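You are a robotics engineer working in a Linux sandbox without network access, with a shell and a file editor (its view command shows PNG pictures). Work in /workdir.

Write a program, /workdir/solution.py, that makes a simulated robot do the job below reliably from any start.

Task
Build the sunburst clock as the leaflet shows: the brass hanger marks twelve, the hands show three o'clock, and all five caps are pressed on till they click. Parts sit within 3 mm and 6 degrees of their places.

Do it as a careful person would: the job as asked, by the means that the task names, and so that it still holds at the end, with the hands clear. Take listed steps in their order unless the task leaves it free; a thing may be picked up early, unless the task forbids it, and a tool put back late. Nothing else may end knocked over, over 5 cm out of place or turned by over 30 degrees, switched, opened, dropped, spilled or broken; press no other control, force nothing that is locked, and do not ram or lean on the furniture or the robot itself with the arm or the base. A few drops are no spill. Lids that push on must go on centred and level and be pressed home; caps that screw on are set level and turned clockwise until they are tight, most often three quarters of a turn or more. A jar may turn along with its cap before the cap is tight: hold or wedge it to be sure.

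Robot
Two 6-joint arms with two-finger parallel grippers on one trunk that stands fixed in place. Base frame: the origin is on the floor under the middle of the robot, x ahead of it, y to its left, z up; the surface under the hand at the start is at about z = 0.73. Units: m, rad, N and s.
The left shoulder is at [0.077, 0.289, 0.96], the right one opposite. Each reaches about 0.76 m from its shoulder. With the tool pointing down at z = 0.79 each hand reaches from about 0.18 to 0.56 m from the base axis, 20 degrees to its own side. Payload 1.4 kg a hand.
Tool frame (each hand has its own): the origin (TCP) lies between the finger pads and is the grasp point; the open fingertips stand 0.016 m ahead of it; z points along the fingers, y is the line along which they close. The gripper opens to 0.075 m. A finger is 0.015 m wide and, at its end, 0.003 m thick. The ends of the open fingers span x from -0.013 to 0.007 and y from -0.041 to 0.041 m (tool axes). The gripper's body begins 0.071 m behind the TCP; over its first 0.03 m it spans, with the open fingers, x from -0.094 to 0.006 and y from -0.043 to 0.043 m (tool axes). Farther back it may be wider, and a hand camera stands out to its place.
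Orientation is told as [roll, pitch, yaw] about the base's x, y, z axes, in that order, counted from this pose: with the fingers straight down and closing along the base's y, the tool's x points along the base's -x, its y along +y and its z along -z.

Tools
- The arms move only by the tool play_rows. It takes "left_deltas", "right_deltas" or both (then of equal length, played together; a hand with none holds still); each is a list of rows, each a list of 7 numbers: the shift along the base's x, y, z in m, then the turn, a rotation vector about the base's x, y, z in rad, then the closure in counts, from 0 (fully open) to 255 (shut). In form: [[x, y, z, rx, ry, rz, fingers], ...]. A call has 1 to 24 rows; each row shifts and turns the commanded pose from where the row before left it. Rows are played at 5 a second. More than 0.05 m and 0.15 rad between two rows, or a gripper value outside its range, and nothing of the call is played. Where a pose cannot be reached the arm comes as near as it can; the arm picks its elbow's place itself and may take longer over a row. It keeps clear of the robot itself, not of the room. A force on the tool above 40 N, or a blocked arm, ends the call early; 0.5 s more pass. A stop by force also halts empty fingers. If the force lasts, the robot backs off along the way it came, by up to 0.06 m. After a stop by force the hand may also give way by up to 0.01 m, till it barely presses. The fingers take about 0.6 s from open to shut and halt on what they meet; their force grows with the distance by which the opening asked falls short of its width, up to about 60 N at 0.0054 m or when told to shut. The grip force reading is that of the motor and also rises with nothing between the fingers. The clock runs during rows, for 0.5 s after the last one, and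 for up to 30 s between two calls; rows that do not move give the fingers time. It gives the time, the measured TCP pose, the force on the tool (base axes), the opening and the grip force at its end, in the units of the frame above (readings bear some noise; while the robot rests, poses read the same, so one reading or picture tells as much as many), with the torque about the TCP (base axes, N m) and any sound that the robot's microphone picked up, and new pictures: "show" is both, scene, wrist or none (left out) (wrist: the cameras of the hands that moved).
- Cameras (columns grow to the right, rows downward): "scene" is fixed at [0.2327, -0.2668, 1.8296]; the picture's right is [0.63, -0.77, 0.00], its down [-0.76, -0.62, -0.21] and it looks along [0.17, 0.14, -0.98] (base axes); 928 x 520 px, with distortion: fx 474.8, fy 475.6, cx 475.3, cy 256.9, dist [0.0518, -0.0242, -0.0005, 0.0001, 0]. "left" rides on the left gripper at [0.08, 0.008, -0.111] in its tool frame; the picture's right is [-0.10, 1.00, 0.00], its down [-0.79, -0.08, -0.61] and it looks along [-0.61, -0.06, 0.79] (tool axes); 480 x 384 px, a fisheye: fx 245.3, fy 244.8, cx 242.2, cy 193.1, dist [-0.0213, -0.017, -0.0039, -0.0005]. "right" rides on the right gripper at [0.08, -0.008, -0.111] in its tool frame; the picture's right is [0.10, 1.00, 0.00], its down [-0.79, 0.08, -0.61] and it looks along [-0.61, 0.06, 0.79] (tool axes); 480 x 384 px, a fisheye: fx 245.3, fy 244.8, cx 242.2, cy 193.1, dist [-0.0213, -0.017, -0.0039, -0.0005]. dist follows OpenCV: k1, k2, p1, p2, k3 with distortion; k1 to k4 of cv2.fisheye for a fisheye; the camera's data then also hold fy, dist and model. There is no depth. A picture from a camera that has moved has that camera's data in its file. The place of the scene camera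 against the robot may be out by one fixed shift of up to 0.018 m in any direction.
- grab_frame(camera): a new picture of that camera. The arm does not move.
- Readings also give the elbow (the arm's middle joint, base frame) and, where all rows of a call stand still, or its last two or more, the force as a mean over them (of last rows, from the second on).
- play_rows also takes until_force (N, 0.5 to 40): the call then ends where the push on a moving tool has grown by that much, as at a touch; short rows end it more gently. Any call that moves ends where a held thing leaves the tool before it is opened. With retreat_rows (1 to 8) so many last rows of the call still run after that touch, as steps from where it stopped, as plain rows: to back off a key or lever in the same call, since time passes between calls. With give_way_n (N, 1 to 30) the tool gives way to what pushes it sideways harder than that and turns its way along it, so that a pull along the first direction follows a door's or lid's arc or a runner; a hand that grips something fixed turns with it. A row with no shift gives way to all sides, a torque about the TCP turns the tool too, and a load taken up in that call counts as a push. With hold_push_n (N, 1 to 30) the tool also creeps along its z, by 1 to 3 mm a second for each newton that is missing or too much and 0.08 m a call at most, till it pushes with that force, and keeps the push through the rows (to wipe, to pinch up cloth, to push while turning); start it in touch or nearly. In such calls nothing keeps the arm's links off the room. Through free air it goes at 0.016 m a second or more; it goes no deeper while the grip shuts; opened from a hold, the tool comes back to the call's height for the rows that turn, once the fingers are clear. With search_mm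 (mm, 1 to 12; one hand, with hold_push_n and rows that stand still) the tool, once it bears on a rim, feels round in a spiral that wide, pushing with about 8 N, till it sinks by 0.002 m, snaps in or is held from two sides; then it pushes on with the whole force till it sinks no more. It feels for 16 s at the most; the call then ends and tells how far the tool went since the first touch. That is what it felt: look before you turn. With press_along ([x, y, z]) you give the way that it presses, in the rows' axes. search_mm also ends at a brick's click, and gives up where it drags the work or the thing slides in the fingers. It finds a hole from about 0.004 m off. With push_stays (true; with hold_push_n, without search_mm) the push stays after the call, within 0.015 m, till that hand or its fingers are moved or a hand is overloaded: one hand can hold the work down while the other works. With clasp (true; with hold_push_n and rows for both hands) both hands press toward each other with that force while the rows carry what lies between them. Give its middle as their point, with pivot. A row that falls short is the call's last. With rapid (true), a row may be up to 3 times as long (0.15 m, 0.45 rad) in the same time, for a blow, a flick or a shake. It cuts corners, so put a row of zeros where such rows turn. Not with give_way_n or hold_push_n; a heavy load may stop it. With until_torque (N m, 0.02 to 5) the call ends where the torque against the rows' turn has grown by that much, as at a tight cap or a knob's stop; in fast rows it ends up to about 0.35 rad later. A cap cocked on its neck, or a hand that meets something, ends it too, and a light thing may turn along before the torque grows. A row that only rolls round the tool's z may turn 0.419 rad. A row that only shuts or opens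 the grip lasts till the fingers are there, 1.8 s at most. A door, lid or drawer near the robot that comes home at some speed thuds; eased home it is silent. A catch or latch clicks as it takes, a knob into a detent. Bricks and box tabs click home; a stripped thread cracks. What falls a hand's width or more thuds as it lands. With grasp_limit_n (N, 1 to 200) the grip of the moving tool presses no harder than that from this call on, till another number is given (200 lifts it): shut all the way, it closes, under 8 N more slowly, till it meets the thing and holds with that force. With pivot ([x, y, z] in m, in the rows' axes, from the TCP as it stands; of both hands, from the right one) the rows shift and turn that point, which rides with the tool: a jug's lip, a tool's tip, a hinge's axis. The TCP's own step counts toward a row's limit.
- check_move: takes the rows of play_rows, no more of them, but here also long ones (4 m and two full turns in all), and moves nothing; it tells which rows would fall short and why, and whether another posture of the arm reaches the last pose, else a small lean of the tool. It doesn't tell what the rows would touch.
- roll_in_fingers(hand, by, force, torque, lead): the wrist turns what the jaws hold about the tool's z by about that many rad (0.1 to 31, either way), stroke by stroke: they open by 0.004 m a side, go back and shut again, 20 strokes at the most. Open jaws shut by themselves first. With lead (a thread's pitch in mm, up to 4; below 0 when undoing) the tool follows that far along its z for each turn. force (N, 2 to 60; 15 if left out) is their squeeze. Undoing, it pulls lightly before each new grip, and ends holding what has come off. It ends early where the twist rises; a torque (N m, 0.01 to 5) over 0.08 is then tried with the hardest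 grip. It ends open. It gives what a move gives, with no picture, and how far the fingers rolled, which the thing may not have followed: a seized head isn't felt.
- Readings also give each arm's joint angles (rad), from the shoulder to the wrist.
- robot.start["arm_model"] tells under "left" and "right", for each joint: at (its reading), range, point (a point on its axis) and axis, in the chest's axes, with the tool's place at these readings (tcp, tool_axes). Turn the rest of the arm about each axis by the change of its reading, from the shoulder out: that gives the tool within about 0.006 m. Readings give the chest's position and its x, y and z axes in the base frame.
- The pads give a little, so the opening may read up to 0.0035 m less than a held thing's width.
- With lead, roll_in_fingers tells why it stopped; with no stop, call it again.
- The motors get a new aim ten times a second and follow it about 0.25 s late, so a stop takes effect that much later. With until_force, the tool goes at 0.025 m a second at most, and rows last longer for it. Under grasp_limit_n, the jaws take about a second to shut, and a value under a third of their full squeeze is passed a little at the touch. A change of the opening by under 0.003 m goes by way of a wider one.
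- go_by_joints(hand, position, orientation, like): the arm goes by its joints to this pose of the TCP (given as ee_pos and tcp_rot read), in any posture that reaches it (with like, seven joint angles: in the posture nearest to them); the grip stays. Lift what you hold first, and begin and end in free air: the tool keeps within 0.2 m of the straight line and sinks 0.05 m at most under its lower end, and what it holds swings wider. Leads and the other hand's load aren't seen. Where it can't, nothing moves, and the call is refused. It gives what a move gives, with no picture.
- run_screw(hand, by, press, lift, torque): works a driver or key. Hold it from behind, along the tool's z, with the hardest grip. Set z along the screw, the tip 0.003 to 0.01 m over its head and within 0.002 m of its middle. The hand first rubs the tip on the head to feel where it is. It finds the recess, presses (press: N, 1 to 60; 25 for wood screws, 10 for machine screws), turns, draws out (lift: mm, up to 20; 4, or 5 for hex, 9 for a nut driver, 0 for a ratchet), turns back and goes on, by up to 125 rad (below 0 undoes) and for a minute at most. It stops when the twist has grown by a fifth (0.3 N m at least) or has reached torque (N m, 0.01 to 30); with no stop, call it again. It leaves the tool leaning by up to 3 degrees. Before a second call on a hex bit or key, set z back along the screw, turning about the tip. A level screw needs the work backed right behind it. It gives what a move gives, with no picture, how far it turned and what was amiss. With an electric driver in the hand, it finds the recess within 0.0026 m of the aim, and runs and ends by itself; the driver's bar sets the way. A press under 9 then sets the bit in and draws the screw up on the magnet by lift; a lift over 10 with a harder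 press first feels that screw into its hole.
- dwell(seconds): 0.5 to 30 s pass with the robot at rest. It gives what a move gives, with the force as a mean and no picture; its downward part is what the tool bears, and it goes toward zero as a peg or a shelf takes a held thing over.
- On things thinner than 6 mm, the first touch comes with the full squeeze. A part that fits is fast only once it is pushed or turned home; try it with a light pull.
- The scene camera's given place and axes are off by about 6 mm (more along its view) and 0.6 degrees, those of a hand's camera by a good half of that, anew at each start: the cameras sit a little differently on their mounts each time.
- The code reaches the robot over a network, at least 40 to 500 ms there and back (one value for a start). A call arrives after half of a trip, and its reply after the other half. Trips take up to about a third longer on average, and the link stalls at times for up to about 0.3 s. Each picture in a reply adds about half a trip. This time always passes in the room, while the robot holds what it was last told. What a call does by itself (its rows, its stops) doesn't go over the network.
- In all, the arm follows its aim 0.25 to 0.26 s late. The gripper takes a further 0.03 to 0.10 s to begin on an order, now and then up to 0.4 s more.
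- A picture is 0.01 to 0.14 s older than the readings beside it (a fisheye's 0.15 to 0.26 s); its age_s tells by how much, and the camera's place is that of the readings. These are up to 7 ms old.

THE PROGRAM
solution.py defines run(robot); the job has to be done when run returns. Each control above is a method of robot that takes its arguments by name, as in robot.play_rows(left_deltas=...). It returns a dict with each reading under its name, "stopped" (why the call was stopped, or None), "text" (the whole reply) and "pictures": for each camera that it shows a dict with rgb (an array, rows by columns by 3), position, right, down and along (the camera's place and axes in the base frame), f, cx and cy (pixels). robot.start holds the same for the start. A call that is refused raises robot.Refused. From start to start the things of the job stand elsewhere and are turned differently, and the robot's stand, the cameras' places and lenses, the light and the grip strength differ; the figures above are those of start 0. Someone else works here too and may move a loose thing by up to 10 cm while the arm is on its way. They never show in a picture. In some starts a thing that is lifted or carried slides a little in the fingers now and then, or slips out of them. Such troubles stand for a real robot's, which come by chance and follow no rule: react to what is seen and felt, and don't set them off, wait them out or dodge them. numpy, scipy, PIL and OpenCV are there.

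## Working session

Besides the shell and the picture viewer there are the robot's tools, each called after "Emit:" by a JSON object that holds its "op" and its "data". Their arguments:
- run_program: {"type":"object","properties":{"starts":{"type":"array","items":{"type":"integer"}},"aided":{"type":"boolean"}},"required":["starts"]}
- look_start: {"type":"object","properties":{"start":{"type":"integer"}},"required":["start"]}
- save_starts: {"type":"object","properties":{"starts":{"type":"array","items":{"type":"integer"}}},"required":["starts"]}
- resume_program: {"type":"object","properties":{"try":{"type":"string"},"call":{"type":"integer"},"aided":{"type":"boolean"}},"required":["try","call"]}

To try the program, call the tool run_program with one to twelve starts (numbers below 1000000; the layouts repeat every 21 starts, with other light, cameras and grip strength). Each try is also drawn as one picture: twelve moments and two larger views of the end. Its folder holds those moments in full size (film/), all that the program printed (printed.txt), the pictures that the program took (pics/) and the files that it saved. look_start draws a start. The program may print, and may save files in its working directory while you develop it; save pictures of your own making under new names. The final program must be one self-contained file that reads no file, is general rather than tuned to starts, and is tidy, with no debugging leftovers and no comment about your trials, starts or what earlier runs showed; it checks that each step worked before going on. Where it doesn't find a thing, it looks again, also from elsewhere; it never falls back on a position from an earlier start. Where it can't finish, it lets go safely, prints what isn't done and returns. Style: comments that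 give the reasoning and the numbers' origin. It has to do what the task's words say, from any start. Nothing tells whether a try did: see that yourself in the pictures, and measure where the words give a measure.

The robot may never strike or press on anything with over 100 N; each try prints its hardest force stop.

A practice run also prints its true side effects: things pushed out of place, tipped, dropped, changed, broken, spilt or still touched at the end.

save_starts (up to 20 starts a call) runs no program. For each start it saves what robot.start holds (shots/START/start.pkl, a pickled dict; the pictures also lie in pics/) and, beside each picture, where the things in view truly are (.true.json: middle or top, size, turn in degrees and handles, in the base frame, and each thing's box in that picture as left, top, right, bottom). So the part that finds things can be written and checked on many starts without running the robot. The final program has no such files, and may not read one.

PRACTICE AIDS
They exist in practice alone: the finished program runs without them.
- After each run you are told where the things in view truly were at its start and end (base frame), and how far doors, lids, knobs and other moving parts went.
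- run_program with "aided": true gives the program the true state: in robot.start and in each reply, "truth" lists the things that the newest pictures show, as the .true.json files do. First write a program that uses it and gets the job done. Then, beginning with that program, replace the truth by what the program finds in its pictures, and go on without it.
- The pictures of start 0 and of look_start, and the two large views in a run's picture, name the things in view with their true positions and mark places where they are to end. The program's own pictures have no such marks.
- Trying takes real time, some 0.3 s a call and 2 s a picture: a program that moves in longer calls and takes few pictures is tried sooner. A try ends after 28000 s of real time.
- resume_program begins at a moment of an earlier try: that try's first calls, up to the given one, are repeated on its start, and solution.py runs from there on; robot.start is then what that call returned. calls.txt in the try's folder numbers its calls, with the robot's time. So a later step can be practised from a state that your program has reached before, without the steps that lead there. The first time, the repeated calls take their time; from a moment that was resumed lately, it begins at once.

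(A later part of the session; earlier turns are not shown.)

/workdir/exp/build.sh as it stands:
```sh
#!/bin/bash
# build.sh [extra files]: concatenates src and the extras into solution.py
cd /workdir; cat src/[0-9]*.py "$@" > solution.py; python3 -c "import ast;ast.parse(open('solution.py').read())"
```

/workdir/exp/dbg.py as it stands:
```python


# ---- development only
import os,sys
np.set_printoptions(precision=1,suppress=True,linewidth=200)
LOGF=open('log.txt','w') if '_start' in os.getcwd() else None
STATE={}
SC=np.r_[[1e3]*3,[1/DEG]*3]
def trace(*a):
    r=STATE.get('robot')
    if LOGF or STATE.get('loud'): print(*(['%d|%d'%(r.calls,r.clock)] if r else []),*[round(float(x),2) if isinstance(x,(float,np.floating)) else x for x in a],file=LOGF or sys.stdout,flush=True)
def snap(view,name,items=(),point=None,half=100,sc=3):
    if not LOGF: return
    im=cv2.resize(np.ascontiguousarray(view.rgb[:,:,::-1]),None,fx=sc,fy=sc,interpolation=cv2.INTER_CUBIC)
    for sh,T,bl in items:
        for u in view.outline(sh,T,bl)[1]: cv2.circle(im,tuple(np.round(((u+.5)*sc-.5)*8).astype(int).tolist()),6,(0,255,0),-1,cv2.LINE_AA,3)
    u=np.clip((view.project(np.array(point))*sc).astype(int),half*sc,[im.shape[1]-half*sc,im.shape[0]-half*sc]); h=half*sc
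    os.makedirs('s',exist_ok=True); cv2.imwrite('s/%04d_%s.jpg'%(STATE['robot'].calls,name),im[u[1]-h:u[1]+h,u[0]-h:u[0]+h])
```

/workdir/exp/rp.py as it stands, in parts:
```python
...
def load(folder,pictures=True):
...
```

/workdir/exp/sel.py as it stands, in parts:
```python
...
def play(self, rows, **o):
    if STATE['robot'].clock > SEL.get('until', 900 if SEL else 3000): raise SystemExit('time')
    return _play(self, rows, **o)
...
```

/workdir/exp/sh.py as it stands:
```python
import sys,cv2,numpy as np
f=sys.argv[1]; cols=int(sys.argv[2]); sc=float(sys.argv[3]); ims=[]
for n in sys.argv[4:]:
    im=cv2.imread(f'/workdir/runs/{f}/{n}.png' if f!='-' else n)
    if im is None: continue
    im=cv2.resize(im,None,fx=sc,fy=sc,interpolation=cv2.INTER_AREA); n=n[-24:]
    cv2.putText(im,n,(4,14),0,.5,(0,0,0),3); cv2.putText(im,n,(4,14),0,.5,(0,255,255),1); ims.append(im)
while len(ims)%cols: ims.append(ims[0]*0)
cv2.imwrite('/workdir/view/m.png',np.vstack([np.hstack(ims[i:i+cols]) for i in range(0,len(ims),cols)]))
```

```bash
cd /workdir; cat exp/lg.sh; grep -n "TROUBLE" runs/022_*/log.txt | cut -c1-170 | sed 's/runs.022_//' | head -70
```

```text
#!/bin/bash
# lg.sh RUN [from_call to_call] [pattern]
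awk -F'|' -v a=${2:-0} -v b=${3:-99999} '$1>=a && $1<=b' /workdir/runs/$1/log.txt | grep -E "${4:-PICK|FIT|LAY|seat|TROUBLE|SHOVE|DONE}" | sed 's/  */ /g; s/\[ /[/g; s/ wedge//; s/\. / /g; s/\.\]/]/g' | cut -c1-${W:-150}
start0/log.txt:158:78|136 TROUBLE the right arm stopped: stopped in row 2 (right hand): the held thing left the tool; the commanded pose is now the measured one
start0/log.txt:831:393|809 TROUBLE the fingers didn't get down beside the padauk wedge
start0/log.txt:841:405|828 TROUBLE the left arm stopped: stopped in row 5 (left hand): the held thing left the tool; the commanded pose is now the measured one
start11/log.txt:122:56|102 TROUBLE the right arm stopped: stopped in row 5 (right hand): the held thing left the tool; the commanded pose is now the measured one
start11/log.txt:197:119|202 TROUBLE the right arm stopped: stopped in row 1 (right hand): the held thing left the tool; the commanded pose is now the measured on
start11/log.txt:291:209|356 TROUBLE the right arm stopped: stopped in row 16 (right hand): the held thing left the tool; the commanded pose is now the measured o
start11/log.txt:416:329|565 TROUBLE the fingers missed the maple wedge
start11/log.txt:427:342|592 TROUBLE the fingers missed the maple wedge
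start11/log.txt:437:354|617 TROUBLE the fingers missed the maple wedge
start11/log.txt:447:366|642 TROUBLE the fingers missed the maple wedge
start11/log.txt:456:376|660 TROUBLE the fingers missed the maple wedge
start11/log.txt:470:393|697 TROUBLE the fingers missed the maple wedge
start11/log.txt:589:480|853 TROUBLE the right arm stopped: out of reach
start11/log.txt:774:568|1034 TROUBLE the fingers missed the maple wedge
start11/log.txt:787:583|1064 TROUBLE the fingers missed the maple wedge
start11/log.txt:1016:768|1381 TROUBLE the right arm stopped: stopped in row 13 (right hand): the held thing left the tool; the commanded pose is now the measured
start11/log.txt:1418:1129|2049 TROUBLE the right arm stopped: stopped in row 5 (right hand): the force on the tool passed its limit at 40 N (the readings are fro
start13/log.txt:122:57|116 TROUBLE the right arm stopped: stopped in row 9 (right hand): the held thing left the tool; the commanded pose is now the measured one
start13/log.txt:341:256|483 TROUBLE the right arm stopped: stopped in row 9 (right hand): the held thing left the tool; the commanded pose is now the measured on
start13/log.txt:500:403|794 TROUBLE there is no room to put down the maple wedge
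start13/log.txt:512:420|824 TROUBLE the fingers didn't get down beside the maple wedge
start13/log.txt:519:429|847 TROUBLE the left arm stopped: out of reach
start13/log.txt:531:444|876 TROUBLE the left arm stopped: stopped in row 11 (left hand): the held thing left the tool; the commanded pose is now the measured one
start13/log.txt:567:474|933 TROUBLE the fingers didn't get down beside the maple wedge
start13/log.txt:580:488|964 TROUBLE the fingers didn't get down beside the maple wedge
start13/log.txt:591:500|991 TROUBLE the fingers didn't get down beside the maple wedge
start13/log.txt:604:514|1021 TROUBLE the fingers didn't get down beside the maple wedge
start13/log.txt:617:528|1052 TROUBLE the fingers didn't get down beside the maple wedge
start13/log.txt:630:542|1083 TROUBLE the fingers didn't get down beside the maple wedge
start13/log.txt:640:555|1108 TROUBLE the right arm stopped: out of reach
start13/log.txt:669:587|1171 TROUBLE there is no room to put down the maple wedge
start13/log.txt:678:603|1209 TROUBLE the left arm stopped: out of reach
start13/log.txt:981:894|1823 TROUBLE the fingers didn't get down beside the maple wedge
start13/log.txt:1014:932|1908 TROUBLE the fingers didn't get down beside the maple wedge
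start14/log.txt:543:441|731 TROUBLE the fingers didn't get down beside the walnut wedge
start14/log.txt:646:532|880 TROUBLE the right arm stopped: stopped in row 8 (right hand): the held thing left the tool; the commanded pose is now the measured on
start15/log.txt:193:121|241 TROUBLE the fingers didn't get down beside the padauk wedge
start15/log.txt:413:324|630 TROUBLE the left arm stopped: stopped in row 1 (left hand): the held thing left the tool; the commanded pose is now the measured one
start15/log.txt:446:340|655 TROUBLE the left arm stopped: stopped in row 1 (left hand): the held thing left the tool; the commanded pose is now the measured one
start17/log.txt:178:107|206 TROUBLE the right arm stopped: stopped in row 9 (right hand): the held thing left the tool; the commanded pose is now the measured on
start17/log.txt:553:448|835 TROUBLE the fingers missed the walnut wedge
start17/log.txt:618:508|948 TROUBLE the fingers missed the walnut wedge
start17/log.txt:664:548|1024 TROUBLE the right arm stopped: stopped in row 11 (right hand): the held thing left the tool; the commanded pose is now the measured 
start2/log.txt:638:531|887 TROUBLE the right arm stopped: stopped in row 4 (right hand): the force on the tool passed its limit at 40 N (the readings are from af
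start2/log.txt:666:561|937 TROUBLE the right arm stopped: stopped in row 14 (right hand): the held thing left the tool; the commanded pose is now the measured on
start20/log.txt:540:453|775 TROUBLE the right arm stopped: stopped in row 2 (right hand): the held thing left the tool; the commanded pose is now the measured on
start20/log.txt:557:465|793 TROUBLE the fingers missed the walnut wedge
start20/log.txt:588:492|835 TROUBLE the fingers missed the walnut wedge
start20/log.txt:615:516|870 TROUBLE the right arm stopped: stopped in row 1 (right hand): the held thing left the tool; the commanded pose is now the measured on
start20/log.txt:643:543|910 TROUBLE the fingers missed the walnut wedge
start20/log.txt:668:567|946 TROUBLE the right arm stopped: stopped in row 1 (right hand): the held thing left the tool; the commanded pose is now the measured on
start20/log.txt:696:595|987 TROUBLE the right arm stopped: stopped in row 1 (right hand): the held thing left the tool; the commanded pose is now the measured on
start20/log.txt:713:607|1005 TROUBLE the fingers missed the walnut wedge
start20/log.txt:739:635|1060 TROUBLE the right arm stopped: stopped in row 1 (right hand): the held thing left the tool; the commanded pose is now the measured o
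start20/log.txt:773:671|1131 TROUBLE the right arm stopped: stopped in row 1 (right hand): the held thing left the tool; the commanded pose is now the measured o
start20/log.txt:790:683|1149 TROUBLE the fingers missed the walnut wedge
start20/log.txt:828:718|1216 TROUBLE the right arm stopped: stopped in row 1 (right hand): the held thing left the tool; the commanded pose is now the measured o
start20/log.txt:860:749|1260 TROUBLE the right arm stopped: stopped in row 5 (right hand): the held thing left the tool; the commanded pose is now the measured o
start20/log.txt:875:761|1278 TROUBLE the right arm stopped: stopped in row 2 (right hand): the held thing left the tool; the commanded pose is now the measured o
start20/log.txt:911:797|1343 TROUBLE the right arm stopped: stopped in row 5 (right hand): the held thing left the tool; the commanded pose is now the measured o
start20/log.txt:927:810|1362 TROUBLE the right arm stopped: stopped in row 1 (right hand): the held thing left the tool; the commanded pose is now the measured o
start20/log.txt:936:821|1382 TROUBLE the fingers didn't get down beside the walnut wedge
start20/log.txt:953:834|1412 TROUBLE the fingers didn't get down beside the walnut wedge
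start20/log.txt:969:852|1451 TROUBLE the fingers didn't get down beside the walnut wedge
start4/log.txt:212:143|299 TROUBLE the fingers missed the padauk wedge
start4/log.txt:286:209|425 TROUBLE the right arm stopped: stopped in row 1 (right hand): the held thing left the tool; the commanded pose is now the measured one
start4/log.txt:426:324|642 TROUBLE the fingers missed the maple wedge
start4/log.txt:448:340|677 TROUBLE the left arm stopped: stopped in row 13 (left hand): the held thing left the tool; the commanded pose is now the measured one
start4/log.txt:581:458|913 TROUBLE the fingers missed the walnut wedge
start5/log.txt:116:55|121 TROUBLE the right arm stopped: stopped in row 5 (right hand): the held thing left the tool; the commanded pose is now the measured one
```

```bash
cd /workdir; cat src/70_grasps.py
```

```text
# ---------------------------------------------------------------- grasps

def gripper_points():
    """Points on the gripper's outside: x, y, z, the share of the opening that adds to y, and the room asked for."""
    depths = np.array([16, 12, 8, 4.4, -3, -10, -16, -23, -31, -40, -47, -54]) * MM
    front, inner, outer = (np.interp(-depths, -FINGER[:, 0], FINGER[:, k]) for k in (1, 2, 3))
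    room = np.interp(-depths, [-0.005, 0.03], [1.2 * MM, 6 * MM])
    finger = [np.c_[x, side * y, depths, np.full(12, side / 2), room] for side in (1, -1)
              for x, y in ((front, inner), (front, outer), (np.full(12, FINGER_BACK), outer), (front / 2 + 0.003, outer))]
    body = [(x, y, z, 0, 0.008) for x in np.linspace(-0.094, 0.006, 5) for y in (-0.043, 0, 0.043) for z in (-0.071, -0.11)]
    ball = [(x, y, np.cos(angle)) for angle in np.array([35, 65, 95]) * DEG for x, y in circle(np.sin(angle), 8)] + [(0, 0, 1)]
    camera = [(*np.array([0.083, 0, -0.116]) + 0.028 * np.array(point), 0, 0.004) for point in ball]
    bracket = [(x, y, -0.1, 0, 0.02) for x in (0.025, 0.045) for y in (-0.012, 0.012)]
    return np.vstack(finger + [body, camera, bracket])


GRIPPER = gripper_points()


def lowest_point(tool, width):
    local = GRIPPER[:, :3] + np.multiply.outer(width, GRIPPER[:, 3])[..., None] * (0, 1, 0)
    return apply(tool, local)[..., 2].min(-1)


class Obstacles:
    """A map of heights, widened by 2 mm for the fingertips and by 8 mm for the rest of the gripper."""

    def __init__(self, heights):
        self.near, self.wider, self.far = (cv2.dilate(heights, disc(by * MM)) for by in (2, 4, 8))

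    def room(self, tools, width, tips=None):
        """Height to spare under the gripper at each pose of the tool."""
        local = GRIPPER[:, :3] + np.multiply.outer(width, GRIPPER[:, 3])[..., None] * (0, 1, 0)
        points = apply(tools, local)
        at = cells(points)
        below = np.where(GRIPPER[:, 2] > 0, (self.near if tips is None else tips)[at], self.far[at])
        return (points[..., 2] - below - GRIPPER[:, 4]).min(-1)


def pinch(lean, side=0.0):
    """The tool with the middle of its fingertips at the origin, closing along y and leaning towards x."""
    return rx(side) @ ry(-lean) @ DOWN @ shift(-MM, 0, -FINGER_TIP)


def tipped(in_hand):
    """A held part's orientation once the tool has gone from one end of its lean to the other, about 70 degrees."""
    leans_out = inverse(in_hand)[2, 0] < 0
    return pinch((-26 if leans_out else 45) * DEG) @ in_hand


Grasps = namedtuple("Grasps", "pose width fine cost")
LEANS = (-26, -15, -11, -7, -4, 0, 4, 7, 11, 15, 22, 28, 34, 40, 45)
GROUNDED = 1.5  # mm; a grasp planned this low is made with the fingertips resting on the ground, so that height errors don't count


def grasp_table(kind):
    """Ways to hold a part: the tool's pose in its frame, the width held, whether the part can be fitted so, a cost."""
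    # Each way: where along the part, the fingertips' height, the turn against the part (degrees), fine, cost.
    if kind in WEDGES:
        # Maple and walnut are taken near their top, so that the fingers stay above their neighbours on the clock.
        ways = [(-7, z, 0, True, cost) for z, cost in ([(5, 0)] if kind is PADAUK else [(8, 0), (6.7, 0.3)]) + [(10, 0.5)]]
        # Gripped askew by 30 degrees, a wedge jams between the pads' slanted edges and is squeezed out.
        ways += [(x, z, turn, False, abs(x + 4) / 40 + (z > GROUNDED) + (turn / 20) ** 2) for x in (5, -4, -14, -26)
                 for z in (GROUNDED, 6) for turn in (0, 10, -10, 20, -20)]
    elif kind in HANDS:
        # Turned further than 30 degrees the fingers come over the blade, which is 2 mm high.
        ways = [(0, 3 if abs(turn) < 40 else 4.5, turn, abs(turn) < 40, abs(turn) / 40) for turn in range(-75, 91, 15)]
    elif kind is LYING_CAP:
        ways = [(0, GROUNDED, turn, turn == 0, abs(turn) / 20) for turn in (0, 20, -20, 70, -70, 90)]
    elif kind is UPTURNED_CAP:
        ways = [(0, GROUNDED, 0, True, 0)]
    else:
        ways = [(0, 3.2, 0, True, 0), (0, GROUNDED, 0, False, 0)]
    pad = np.array([(x, 0, z) for z in np.arange(16, -11, -0.5) * MM
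                    for x in np.linspace(np.interp(z, FINGER[::-1, 0], FINGER[::-1, 1]), FINGER_BACK, 17)])
    rows = []
    for (x, z, turn, fine, cost), flip, lean in product(ways, [0] if kind.is_round else [0, 180], LEANS):
        if abs(lean) in (4, 11) and not (fine and kind in WEDGES):
            continue
        frame = shift(x * MM) @ rz((turn + flip) * DEG)
        touching = apply(pinch(lean * DEG), pad)
        lift = z * MM - touching[:, 2].min()
        touching = (touching + (0, 0, lift))[touching[:, 2] + lift < kind.height]
        # The pads, which may lean, are set with the middle of what touches at the chosen place.
        along = (touching[:, 0].min() + touching[:, 0].max()) / 2 * (kind in WEDGES or kind is kind.upright and abs(lean) > 25)
        solid = apply(inverse(frame), kind.tops[kind.tops[:, 2] > z * MM])
        across = solid[abs(solid[:, 0]) < np.ptp(touching[:, 0]) / 2, 1]
        width = np.ptp(across) + MM
        # A wedge is pinched only where the pads end towards its wide end. Held by less than 3 mm there, it is squeezed out.
        outward = touching[:, 0] * np.cos(flip * DEG)
        shortfall = max(0, 4.4 - (kind.height - touching[outward > outward.max() - 5 * MM, 2].min()) / MM) * (kind in WEDGES)
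        for side in (0,) if fine and kind in WEDGES else (0, -10, 10):
            pose = frame @ shift(-along, (across.min() + across.max()) / 2, lift + (width / 2 + 0.002) * abs(np.sin(side * DEG))) \
                @ pinch(lean * DEG, side * DEG)
            depth = kind.height - touching[abs(touching[:, 0] - along) < 3 * MM, 2].min(initial=1) - width * abs(np.sin(side * DEG))
            if kind is kind.upright:
                # A shallow grip, or one that has to press, holds only with the fingers nearly upright.
                most = 15 if fine and kind in (*INLAYS, CAP) else 30
                suits, price = abs(lean) <= most, (lean / 45) ** 2 if z == GROUNDED else (lean / 30) ** 2 + 1.5 * (abs(lean) == most)
            else:
                suits, price = not -25 < lean < 35 and tipped(inverse(pose))[2, :3] @ kind.crown > kind.crown[2] + 0.5, 0
            if width < FULL_WIDTH - 8 * MM and depth > 2 * MM and shortfall < 1.4:
                price += cost + abs(side) / 7 + max(2 * shortfall, 4 - depth / MM)
                # Fingers that lean far lose a wedge unless they take it level and near its middle.
                price += 4 * (kind in WEDGES and lean > 30 and (x < -10 or side != 0))
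                rows.append((pose, width, fine and side == 0 and suits, price))
    return Grasps(*map(np.array, zip(*rows)))


def is_grounded(grasp, width):
    return lowest_point(grasp, width) < (GROUNDED + 0.7) * MM


def turned(kind, pose):
    """The poses at which a part looks the same."""
    return pose @ rz(np.arange(0, 360, 15) * DEG if kind.is_round else np.zeros(1))


def effort(arm, tools, rise, care=0.3):
    """A cost for reaching poses of the tool and for rising from them. It grows towards the joints' limits and the trunk,
    and, by the care that the work needs, as the elbow stretches: the tool's height then scatters more and more."""
    q = arm.joints(tools)
    margin = np.minimum(arm.chain.margin(q), arm.chain.margin(arm.joints(shift(z=rise) @ tools)))
    # The robot keeps the camera and the gripper's body 0.18 m ahead of its middle, and the camera off the forearm.
    ends = apply(tools, np.array([(0.09, 0, -0.111), (-0.1, 0, -0.09)]))
    margin = np.minimum(margin, 5 * np.maximum(ends[..., 0] - 0.195, abs(ends[..., 1]) - 0.36).min(-1))
    margin = np.minimum(margin, 2.8 - q[..., 2] + q[..., 3])
    scatter = (0.6 / np.sin(np.clip(q[..., 2], 0.2, np.pi / 2))) ** 4
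    return np.where(margin > 0.02, 0.08 / (np.maximum(margin, 0) + 0.03) + np.minimum(care * scatter, 6), np.inf)


def pick_costs(arm, poses, grasps, obstacles):
    """For each way of holding a part and each of its equal poses: the cost of picking it so, and the opening to come with."""
    tools = poses @ grasps.pose[:, None]
    grounded = is_grounded(grasps.pose, grasps.width)[:, None]
    cost = effort(arm, tools, 15 * MM, np.where(grounded, 0.1, np.where(grasps.fine[:, None], 1.5, 0.3))) + grasps.cost[:, None]
    ok = np.isfinite(cost)
    tools[..., 2, 3] += 2 * MM * grounded  # the ground is no obstacle to these, even if the part seems a little lower than it is
    tools, width = tools[ok], np.broadcast_to(grasps.width[:, None], ok.shape)[ok]
    extra, opening = np.full(len(tools), np.inf), np.zeros(cost.shape)
    closes = obstacles.room(tools, width) > 0
    # A wide opening and room beside the fingers forgive more.
    for gap, tips, price in ((3.5 * MM, obstacles.near, 1.6), (3.5 * MM, obstacles.wider, 0.8), (7 * MM, obstacles.wider, 0)):
        wide = np.minimum(width + 2 * gap, FULL_WIDTH)
        fits = closes & (obstacles.room(tools, wide, tips) > 0)
        extra[fits] = price
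        opening[ok] = np.where(fits, wide, opening[ok])
    cost[ok] += extra
    return cost, opening


def place_costs(arm, poses, in_hand, width, obstacles, rise, care):
    """The cost of leaving a part at poses (second axis), for each way it is held (first axis)."""
    tools = poses @ inverse(in_hand)[:, None]
    cost = effort(arm, tools, rise, care)
    ok = np.isfinite(cost)
    width = np.broadcast_to(np.reshape(width, (-1, 1)), ok.shape)[ok]
    cost[ok] += np.where(np.minimum(obstacles.room(tools[ok], width), obstacles.room(tools[ok], width + 8 * MM)) > 0, 0, np.inf)
    return cost


def shoves(kind):
    """Ways to shove a part, in its frame: the point of its outline that is pushed, the direction, and its poses at every 5 mm."""
    ways = [(kind.middle, shift(*step), 27) for step in circle(5 * MM, 16)]
    # Pushed near one end, a wedge turns about the other.
    ways += [(np.array([x, 0]), shift(pivot) @ rz(sign * 5 * MM / (x - pivot)) @ shift(-pivot), 16)
             for x, pivot in np.array([(-42, 17), (8, -60)]) * MM for sign in (1, -1) if kind in WEDGES]
    for start, step, count in ways:
        direction = unit(apply(step, np.r_[start, 0])[:2] - start)
        line = start - np.arange(80)[:, None] * MM * direction
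        yield line[kind.shape.top(line) > 0][-1], direction, np.array([np.linalg.matrix_power(step, n) for n in range(count)])


def touch_poses(arm, point):
    """Poses at which the shut fingertips touch a level surface at a point, with a cost that grows with their lean."""
    lean, roll = np.array(list(product(range(0, 60, 5), range(-90, 91, 30)))).T * DEG
    outward = point[:2] - arm.chain.root[:2]
    tools = rz(np.arctan2(outward[1], outward[0])) @ ry(-lean) @ rz(roll) @ DOWN
    tips = apply(tools, GRIPPER[GRIPPER[:, 2] == GRIPPER[:, 2].max(), :3])
    lowest = np.exp(-(tips[..., 2:] - tips[..., 2:].min(1, keepdims=True)) / (0.3 * MM))
    return shift(*(point - (tips * lowest).sum(1) / lowest.sum(1)).T) @ tools, (lean / 0.7) ** 2
```

```bash
cd /workdir; W=230 exp/lg.sh 022_start11 1105 1150 . | head -40; W=230 exp/lg.sh 022_start2 510 535 . | head -40
```

```text
1105|2000 pressed 20 [4.3 -0.1 5.4] [-2.6, -1.6, 21.3] False
1108|2007 LAY cap [420 -400 739] cost 1.98 onward 1.17 spare 82.13
1110|2011 look 0.71 110 [0.7 0.7 -0.2 0.1 -0 -0.2]
1110|2011 load 0.43 0.43 17 [0.1 -0.2 0 0.1 -1.7 0 ]
1111|2013 miss [-1.1 -0.5 0.2]
1114|2017 PICK cap [421.1 -399.5 744.9] right cost 1.06 risk 0.35 direct fine lean 7.0 turn 0.0 z 3.2 w 13.0 27.0
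1117|2020 look 0.7 106 [0.2 0.5 -0.1 0.1 0 -0.2]
1117|2020 postures [421.5 -399.8 744.6] [45 43.8 35.1 62.1 42.9 52.8 31 41.4 24.3 64 42.6]
1117|2020 seen lying cap 0.64 [-1.6 -0.9 0.7 -0.2 1.3 -88.5]
1117|2020 PICK lying cap [419.8 -400.6 747.1] right cost 4.24 risk 0.24 fine lean 40.0 turn 0.0 z 1.5 w 13.0 27.0
1120|2027 look None None [-0 0 0 -0 -0 -0]
1120|2027 postures [419.8 -400.1 746.3] [69.1 39.4 41.6 69.1 69.7 69.3 58.5 58.1 40.4 55.5 56 ]
1120|2027 seen lying cap 0.7 [0.1 -1 -0.9 -0.3 -0.9 66.3]
1120|2027 PICK lying cap [419.7 -401.2 746.1] right cost 4.8 risk 0.8 fine lean 26.0 turn 0.0 z 1.5 w 13.0 27.0
1123|2036 look 0.48 165 [-0.6 -0.7 -0.1 0.2 0.2 -0.2]
1123|2036 postures [420.5 -402.6 746 ] [50.6 36.7 31.3 49 34.9 45.6 38.2 30.6 28.7 63.2 63.5]
1123|2036 seen lying cap 0.64 [0.2 0.9 1 0.1 1 -68.4]
1123|2036 PICK lying cap [420.1 -400.8 747.1] right cost 5.45 risk 1.45 fine lean 45.0 turn 0.0 z 1.5 w 13.0 27.0
1126|2044 look None None [-0 0 0 -0 0 -0]
1126|2044 postures [419.1 -400.8 746.7] [68.6 36.8 36.6 68.6 60.3 60.4 58.9 58.7 58.4 52.7 53.3]
1126|2044 seen lying cap 0.69 [-0.8 -0.1 -0.5 -0.8 -1.3 0.9]
1126|2044 miss [1.4 -0.7 -2.5]
1127|2046 miss [2.5 -0.7 2.3]
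1128|2048 miss [2.6 -0.5 2.2]
1129|2049 TROUBLE the right arm stopped: stopped in row 5 (right hand): the force on the tool passed its limit at 40 N (the readings are from after the stop); the commanded pose is now the measured one
1133|2053 look None None [0 0 0 0 0 -0]
1133|2053 PICK cap [609 94.1 745.4] left cost 5.52 risk 0.82 lean 34.0 turn 15.0 z 1.5 w 13.0 27.0
1137|2062 look 0.57 111 [-0.4 0.9 -0.2 0.1 0 0.1]
1137|2062 postures [615.2 102.6 746 ] [74.7 74.4 47.4 56.2 38.7 66.7 58.1 76.3 61.8 60.7 56.5]
1137|2062 seen cap 0.75 [6.3 8.4 0.6 -0.6 -0.8 0 ]
1137|2062 miss [7.4 7.1 0.2]
1138|2065 miss [0 1.7 -0.2]
1139|2067 miss [-1 0.4 0.9]
1140|2068 miss [-2.9 1.5 0.7]
1142|2071 gripped 13.9 [-3.1 1.6 0.9]
1144|2072 look 0.66 81 [0 1.9 -0.5 0.2 0.1 0.3]
1144|2072 load 0.88 0.88 26 [-0.6 -0 0.4 0 -1.7 -0 ]
1144|2072 LAY cap [400 0 739] cost 2.18 onward 10.0 spare 61.7
1146|2077 look 0.4 407 [-0.5 0.8 0.2 -0.1 0.5 0.3]
1146|2077 load 0.87 0.87 26 [-0.5 -0 0.3 0.1 -2.1 -0.1]
513|854 look 0.66 104 [-0.1 -0.8 0.5 -0.3 0.1 0.2]
513|854 seen walnut 0.76 [0.1 -1.1 0.9 -0.6 0.5 0.1]
513|854 miss [2.2 -0.1 -2.9]
514|856 miss [1 0 1.9]
515|857 miss [2.2 1.6 1.3]
516|859 miss [-1.7 -1.7 -2 ]
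517|861 miss [-0.6 -1.6 -1.7]
518|863 miss [-0.2 -0.8 -0.5]
520|866 gripped 41.0 [0.3 0 0 ]
522|869 look 0.59 158 [-0 0.2 -0.3 -0.2 -0.1 0.3]
522|869 load 0.77 0.77 105 [-0.4 0.2 0 0.3 -0.3 -0 ]
522|869 FIT walnut at 11 0.97
524|874 look 0.66 173 [-1 -2.1 0.7 0.2 -0.1 -0.1]
524|874 load 0.44 0.61 104 [-0.4 1.5 -0 -5.5 0.2 0.3]
524|874 miss [3.8 -1.2 0.6]
525|876 miss [1.8 1.5 3.1]
526|879 miss [-1.5 -0.1 -2.6]
527|880 miss [-0.8 0 -0.7]
527|880 slot [0.6 -0.4 0.7 -0.2 0.1 -0 ] 9.29
529|882 look 0.67 170 [-1.1 0.3 -0.5 0.3 -0.1 0.2]
529|882 load 0.52 0.8 52 [-0.1 -0.9 0.9 3.6 -18.8 1.2]
529|882 miss [-2.9 -4 1 ]
530|886 miss [-12.6 -5.1 -4.5]
531|887 TROUBLE the right arm stopped: stopped in row 4 (right hand): the force on the tool passed its limit at 40 N (the readings are from after the stop); the commanded pose is now the measured one
533|891 LAY walnut [440 -420 739] cost 1.33 onward 0.29 spare 70.67
535|897 look 0.6 183 [0.4 2 0.4 0.4 0.2 -0.1]
535|897 load 0.87 0.87 55 [-2.9 -0.4 -0.5 -0 1.8 0.3]
```

```bash
cd /workdir/exp; python3 - <<'E'
from dv import *
np.set_printoptions(precision=3,suppress=True,linewidth=200)
L=rp.load('/workdir/runs/022_start11',False)
for i in range(1125,1133):
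    n,k,r=L[i]
    print(i,n,[r.get('right_'+x) for x in ('ee_pos','tcp_rot','ft_force','width','joint angles','elbow')] if isinstance(r,dict) else r)
    if i==1129: print(np.array(k['right_deltas'])); print(r['text'][:300])
for t in L[1126][2]['truth']: print(t['name'],t['centre'])
E
ls /workdir/runs/022_start11/s | grep -E "^11[12]"
```

```text
1125 play_rows [[0.4106, -0.3987, 0.7673], [0.024, -0.74, -0.613], [0.4, -1.0, 2.3], 0.0273, [-0.195, 0.419, 0.0, 2.498, -0.476, 1.826, 0.314], [0.1851, -0.3249, 1.2011]]
1126 grab_frame [None, None, None, None, None, None]
1127 play_rows [[0.409, -0.399, 0.7621], [0.025, -0.764, -0.597], [0.5, -0.1, 2.9], 0.0273, [-0.197, 0.442, 0.0, 2.527, -0.559, 1.82, 0.295], [0.1901, -0.326, 1.1991]]
1128 play_rows [[0.4088, -0.3997, 0.7622], [0.019, -0.765, -0.592], [-0.8, 0.3, -0.5], 0.0273, [-0.199, 0.442, 0.0, 2.527, -0.559, 1.82, 0.29], [0.1901, -0.326, 1.1991]]
1129 play_rows [[0.408, -0.399, 0.7519], [0.021, -0.764, -0.593], [-0.7, 0.5, 0.2], 0.0273, [-0.197, 0.487, 0.0, 2.532, -0.609, 1.822, 0.291], [0.201, -0.3279, 1.1929]]
[[ -0.007   0.001  -0.009   0.005   0.023  -0.004 163.   ]
 [  0.001   0.     -0.003   0.002  -0.005  -0.004 163.   ]
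 [  0.001  -0.     -0.005  -0.001  -0.005  -0.001 163.   ]
 [  0.     -0.     -0.004  -0.001  -0.004  -0.001 163.   ]
 [  0.      0.     -0.002  -0.     -0.002  -0.    163.   ]
 [  0.      0.      0.      0.      0.      0.    163.   ]]
clock: 2049.8
left_ee_pos: [0.2933, 0.4455, 0.9331]
left_tcp_rot: [0.009, 0.077, 0.607]
left_ft_force: [-0.6, -0.1, 0.2]
left_torque: [-0.03, 0.01, 0.0]
left_width: 0.024
left_grasp_force: 0.1
left_joint angles: [-0.562, 0.265, 0.0, 1.728, 1.227, 1.576, 0.047]
left_elbow: [0.1348, 0.347, 1.215]
righ
1130 go_by_joints [[0.408, -0.3992, 0.7519], [0.021, -0.764, -0.593], [-0.9, 0.0, -0.3], 0.0273, [-0.197, 0.487, 0.0, 2.532, -0.609, 1.822, 0.291], [0.201, -0.3279, 1.1929]]
1131 play_rows [[0.408, -0.3993, 0.7519], [0.021, -0.764, -0.593], [0.2, 0.4, -0.1], 0.0374, [-0.197, 0.487, 0.0, 2.532, -0.609, 1.822, 0.291], [0.201, -0.3279, 1.1929]]
1132 play_rows [[0.4101, -0.4003, 0.7892], [0.024, -0.771, -0.598], [-0.8, -0.7, -2.8], 0.0374, [-0.199, 0.325, 0.0, 2.517, -0.436, 1.822, 0.291], [0.1621, -0.321, 1.2098]]
padauk clock wedge [0.461, -0.132, 0.768]
maple clock wedge [0.411, -0.161, 0.768]
walnut clock wedge [0.511, -0.16, 0.768]
padauk clock wedge [0.52, -0.19, 0.768]
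maple clock wedge [0.433, -0.24, 0.768]
walnut clock wedge [0.432, -0.14, 0.768]
padauk clock wedge [0.403, -0.191, 0.768]
maple clock wedge [0.512, -0.219, 0.768]
walnut clock wedge [0.49, -0.241, 0.768]
padauk clock wedge [0.461, -0.248, 0.768]
maple clock wedge [0.49, -0.139, 0.768]
walnut clock wedge [0.412, -0.219, 0.768]
clock rosette [0.656, -0.383, 0.735]
short hour hand [0.565, -0.418, 0.75]
long minute hand [0.597, -0.518, 0.75]
brass clock cap [0.462, -0.11, 0.781]
1110_load.jpg
1117_seen.jpg
1120_seen.jpg
1123_seen.jpg
1126_seen.jpg
```

```bash
cd /workdir/exp; python3 sh.py - 5 0.5 /workdir/runs/022_start11/s/11{10_load,17_seen,20_seen,23_seen,26_seen}.jpg; W=150 ./lg.sh 022_start11 1040 1110 "PICK|FIT|LAY|try|press|seen|grip|post"
```

```text
1044|1888 try sunk 2.97 [1 1.2 1.7 0.3 0.1 0.1] [3.0, 0.9, 0.3]
1045|1890 pressed 10 [2.1 0.5 3.1] [3.6, 0.2, 10.5] False
1046|1892 pressed 15 [2.6 2.3 8.3] [4.7, -0.3, 16.3] False
1047|1893 pressed 20 [3.6 2.6 9.4] [-0.5, -3.4, 20.6] False
1063|1922 try sunk 1.65 [-0.9 0.1 3.1 0.3 -0.5 0.3] [-4.8, -2.6, 0.8]
1064|1924 pressed 10 [2.1 -0.4 2.7] [-2.0, -0.4, 12.7] False
1065|1926 pressed 15 [3.3 -0.3 4.1] [2.0, 0.8, 18.3] False
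1066|1928 pressed 20 [6.1 0.6 6.5] [0.2, 0.6, 22.5] False
1076|1946 try sunk 1.36 [0.7 1.2 3.3 0.3 -0.2 0.2] [8.6, 2.9, 0.5]
1077|1948 pressed 10 [1.9 -0 3.1] [3.3, 1.5, 12.2] False
1078|1950 pressed 15 [3.1 0.1 4.4] [2.7, 1.3, 16.3] False
1079|1951 pressed 20 [5.6 1.1 6.8] [2.0, 1.2, 22.0] False
1092|1975 try sunk 2.03 [0.3 0.7 2.7 0.2 0.5 0.1] [5.7, 3.2, 0.9]
1093|1977 pressed 10 [2 -0.3 2.3] [3.4, 0.9, 11.9] False
1094|1979 pressed 15 [3.4 -0.1 4 ] [1.2, 0.8, 17.9] False
1095|1981 pressed 20 [5 0.6 5.4] [-0.4, -0.7, 22.2] False
1102|1994 try sunk 2.07 [0.5 1.3 2.6 0.1 -0.8 -0.2] [1.9, 0.3, 0.5]
1103|1997 pressed 10 [2.2 -0.4 2.8] [0.8, 0.1, 12.2] False
1104|1998 pressed 15 [3.9 0 4.7] [-3.1, -1.9, 15.9] False
1105|2000 pressed 20 [4.3 -0.1 5.4] [-2.6, -1.6, 21.3] False
1108|2007 LAY cap [420 -400 739] cost 1.98 onward 1.17 spare 82.13
```

View /workdir/view/m.png

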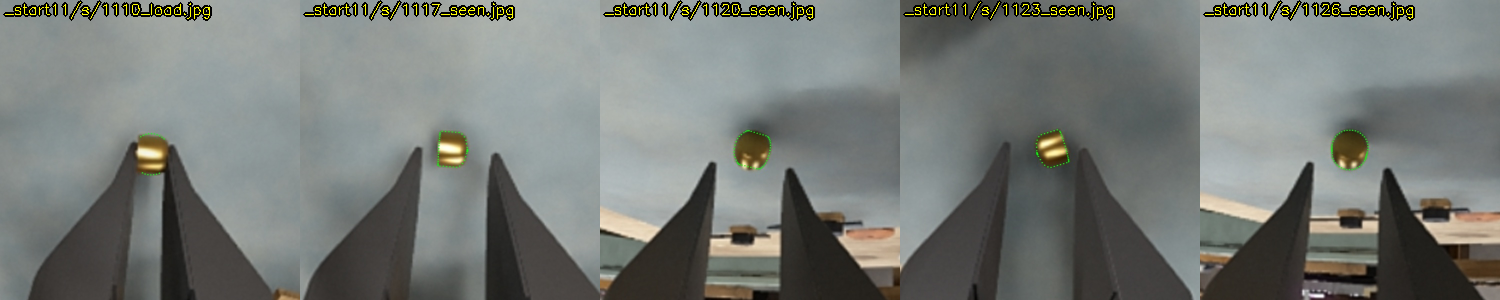

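```bash
cd /workdir; sed -i 's/900 if SEL else 3000/900 if SEL else 2400/' exp/sel.py; cat exp/sel.json; exp/build.sh exp/dbg.py exp/sel.py exp/rec.py; rm -rf /tmp/src_023; cp -r src /tmp/src_023; df -h /workdir /tmp | cat
```

```text
{}
Filesystem      Size  Used Avail Use% Mounted on
/dev/vda        252G  5.2G   77G   7% /
/dev/vda        252G  5.2G   77G   7% /
```

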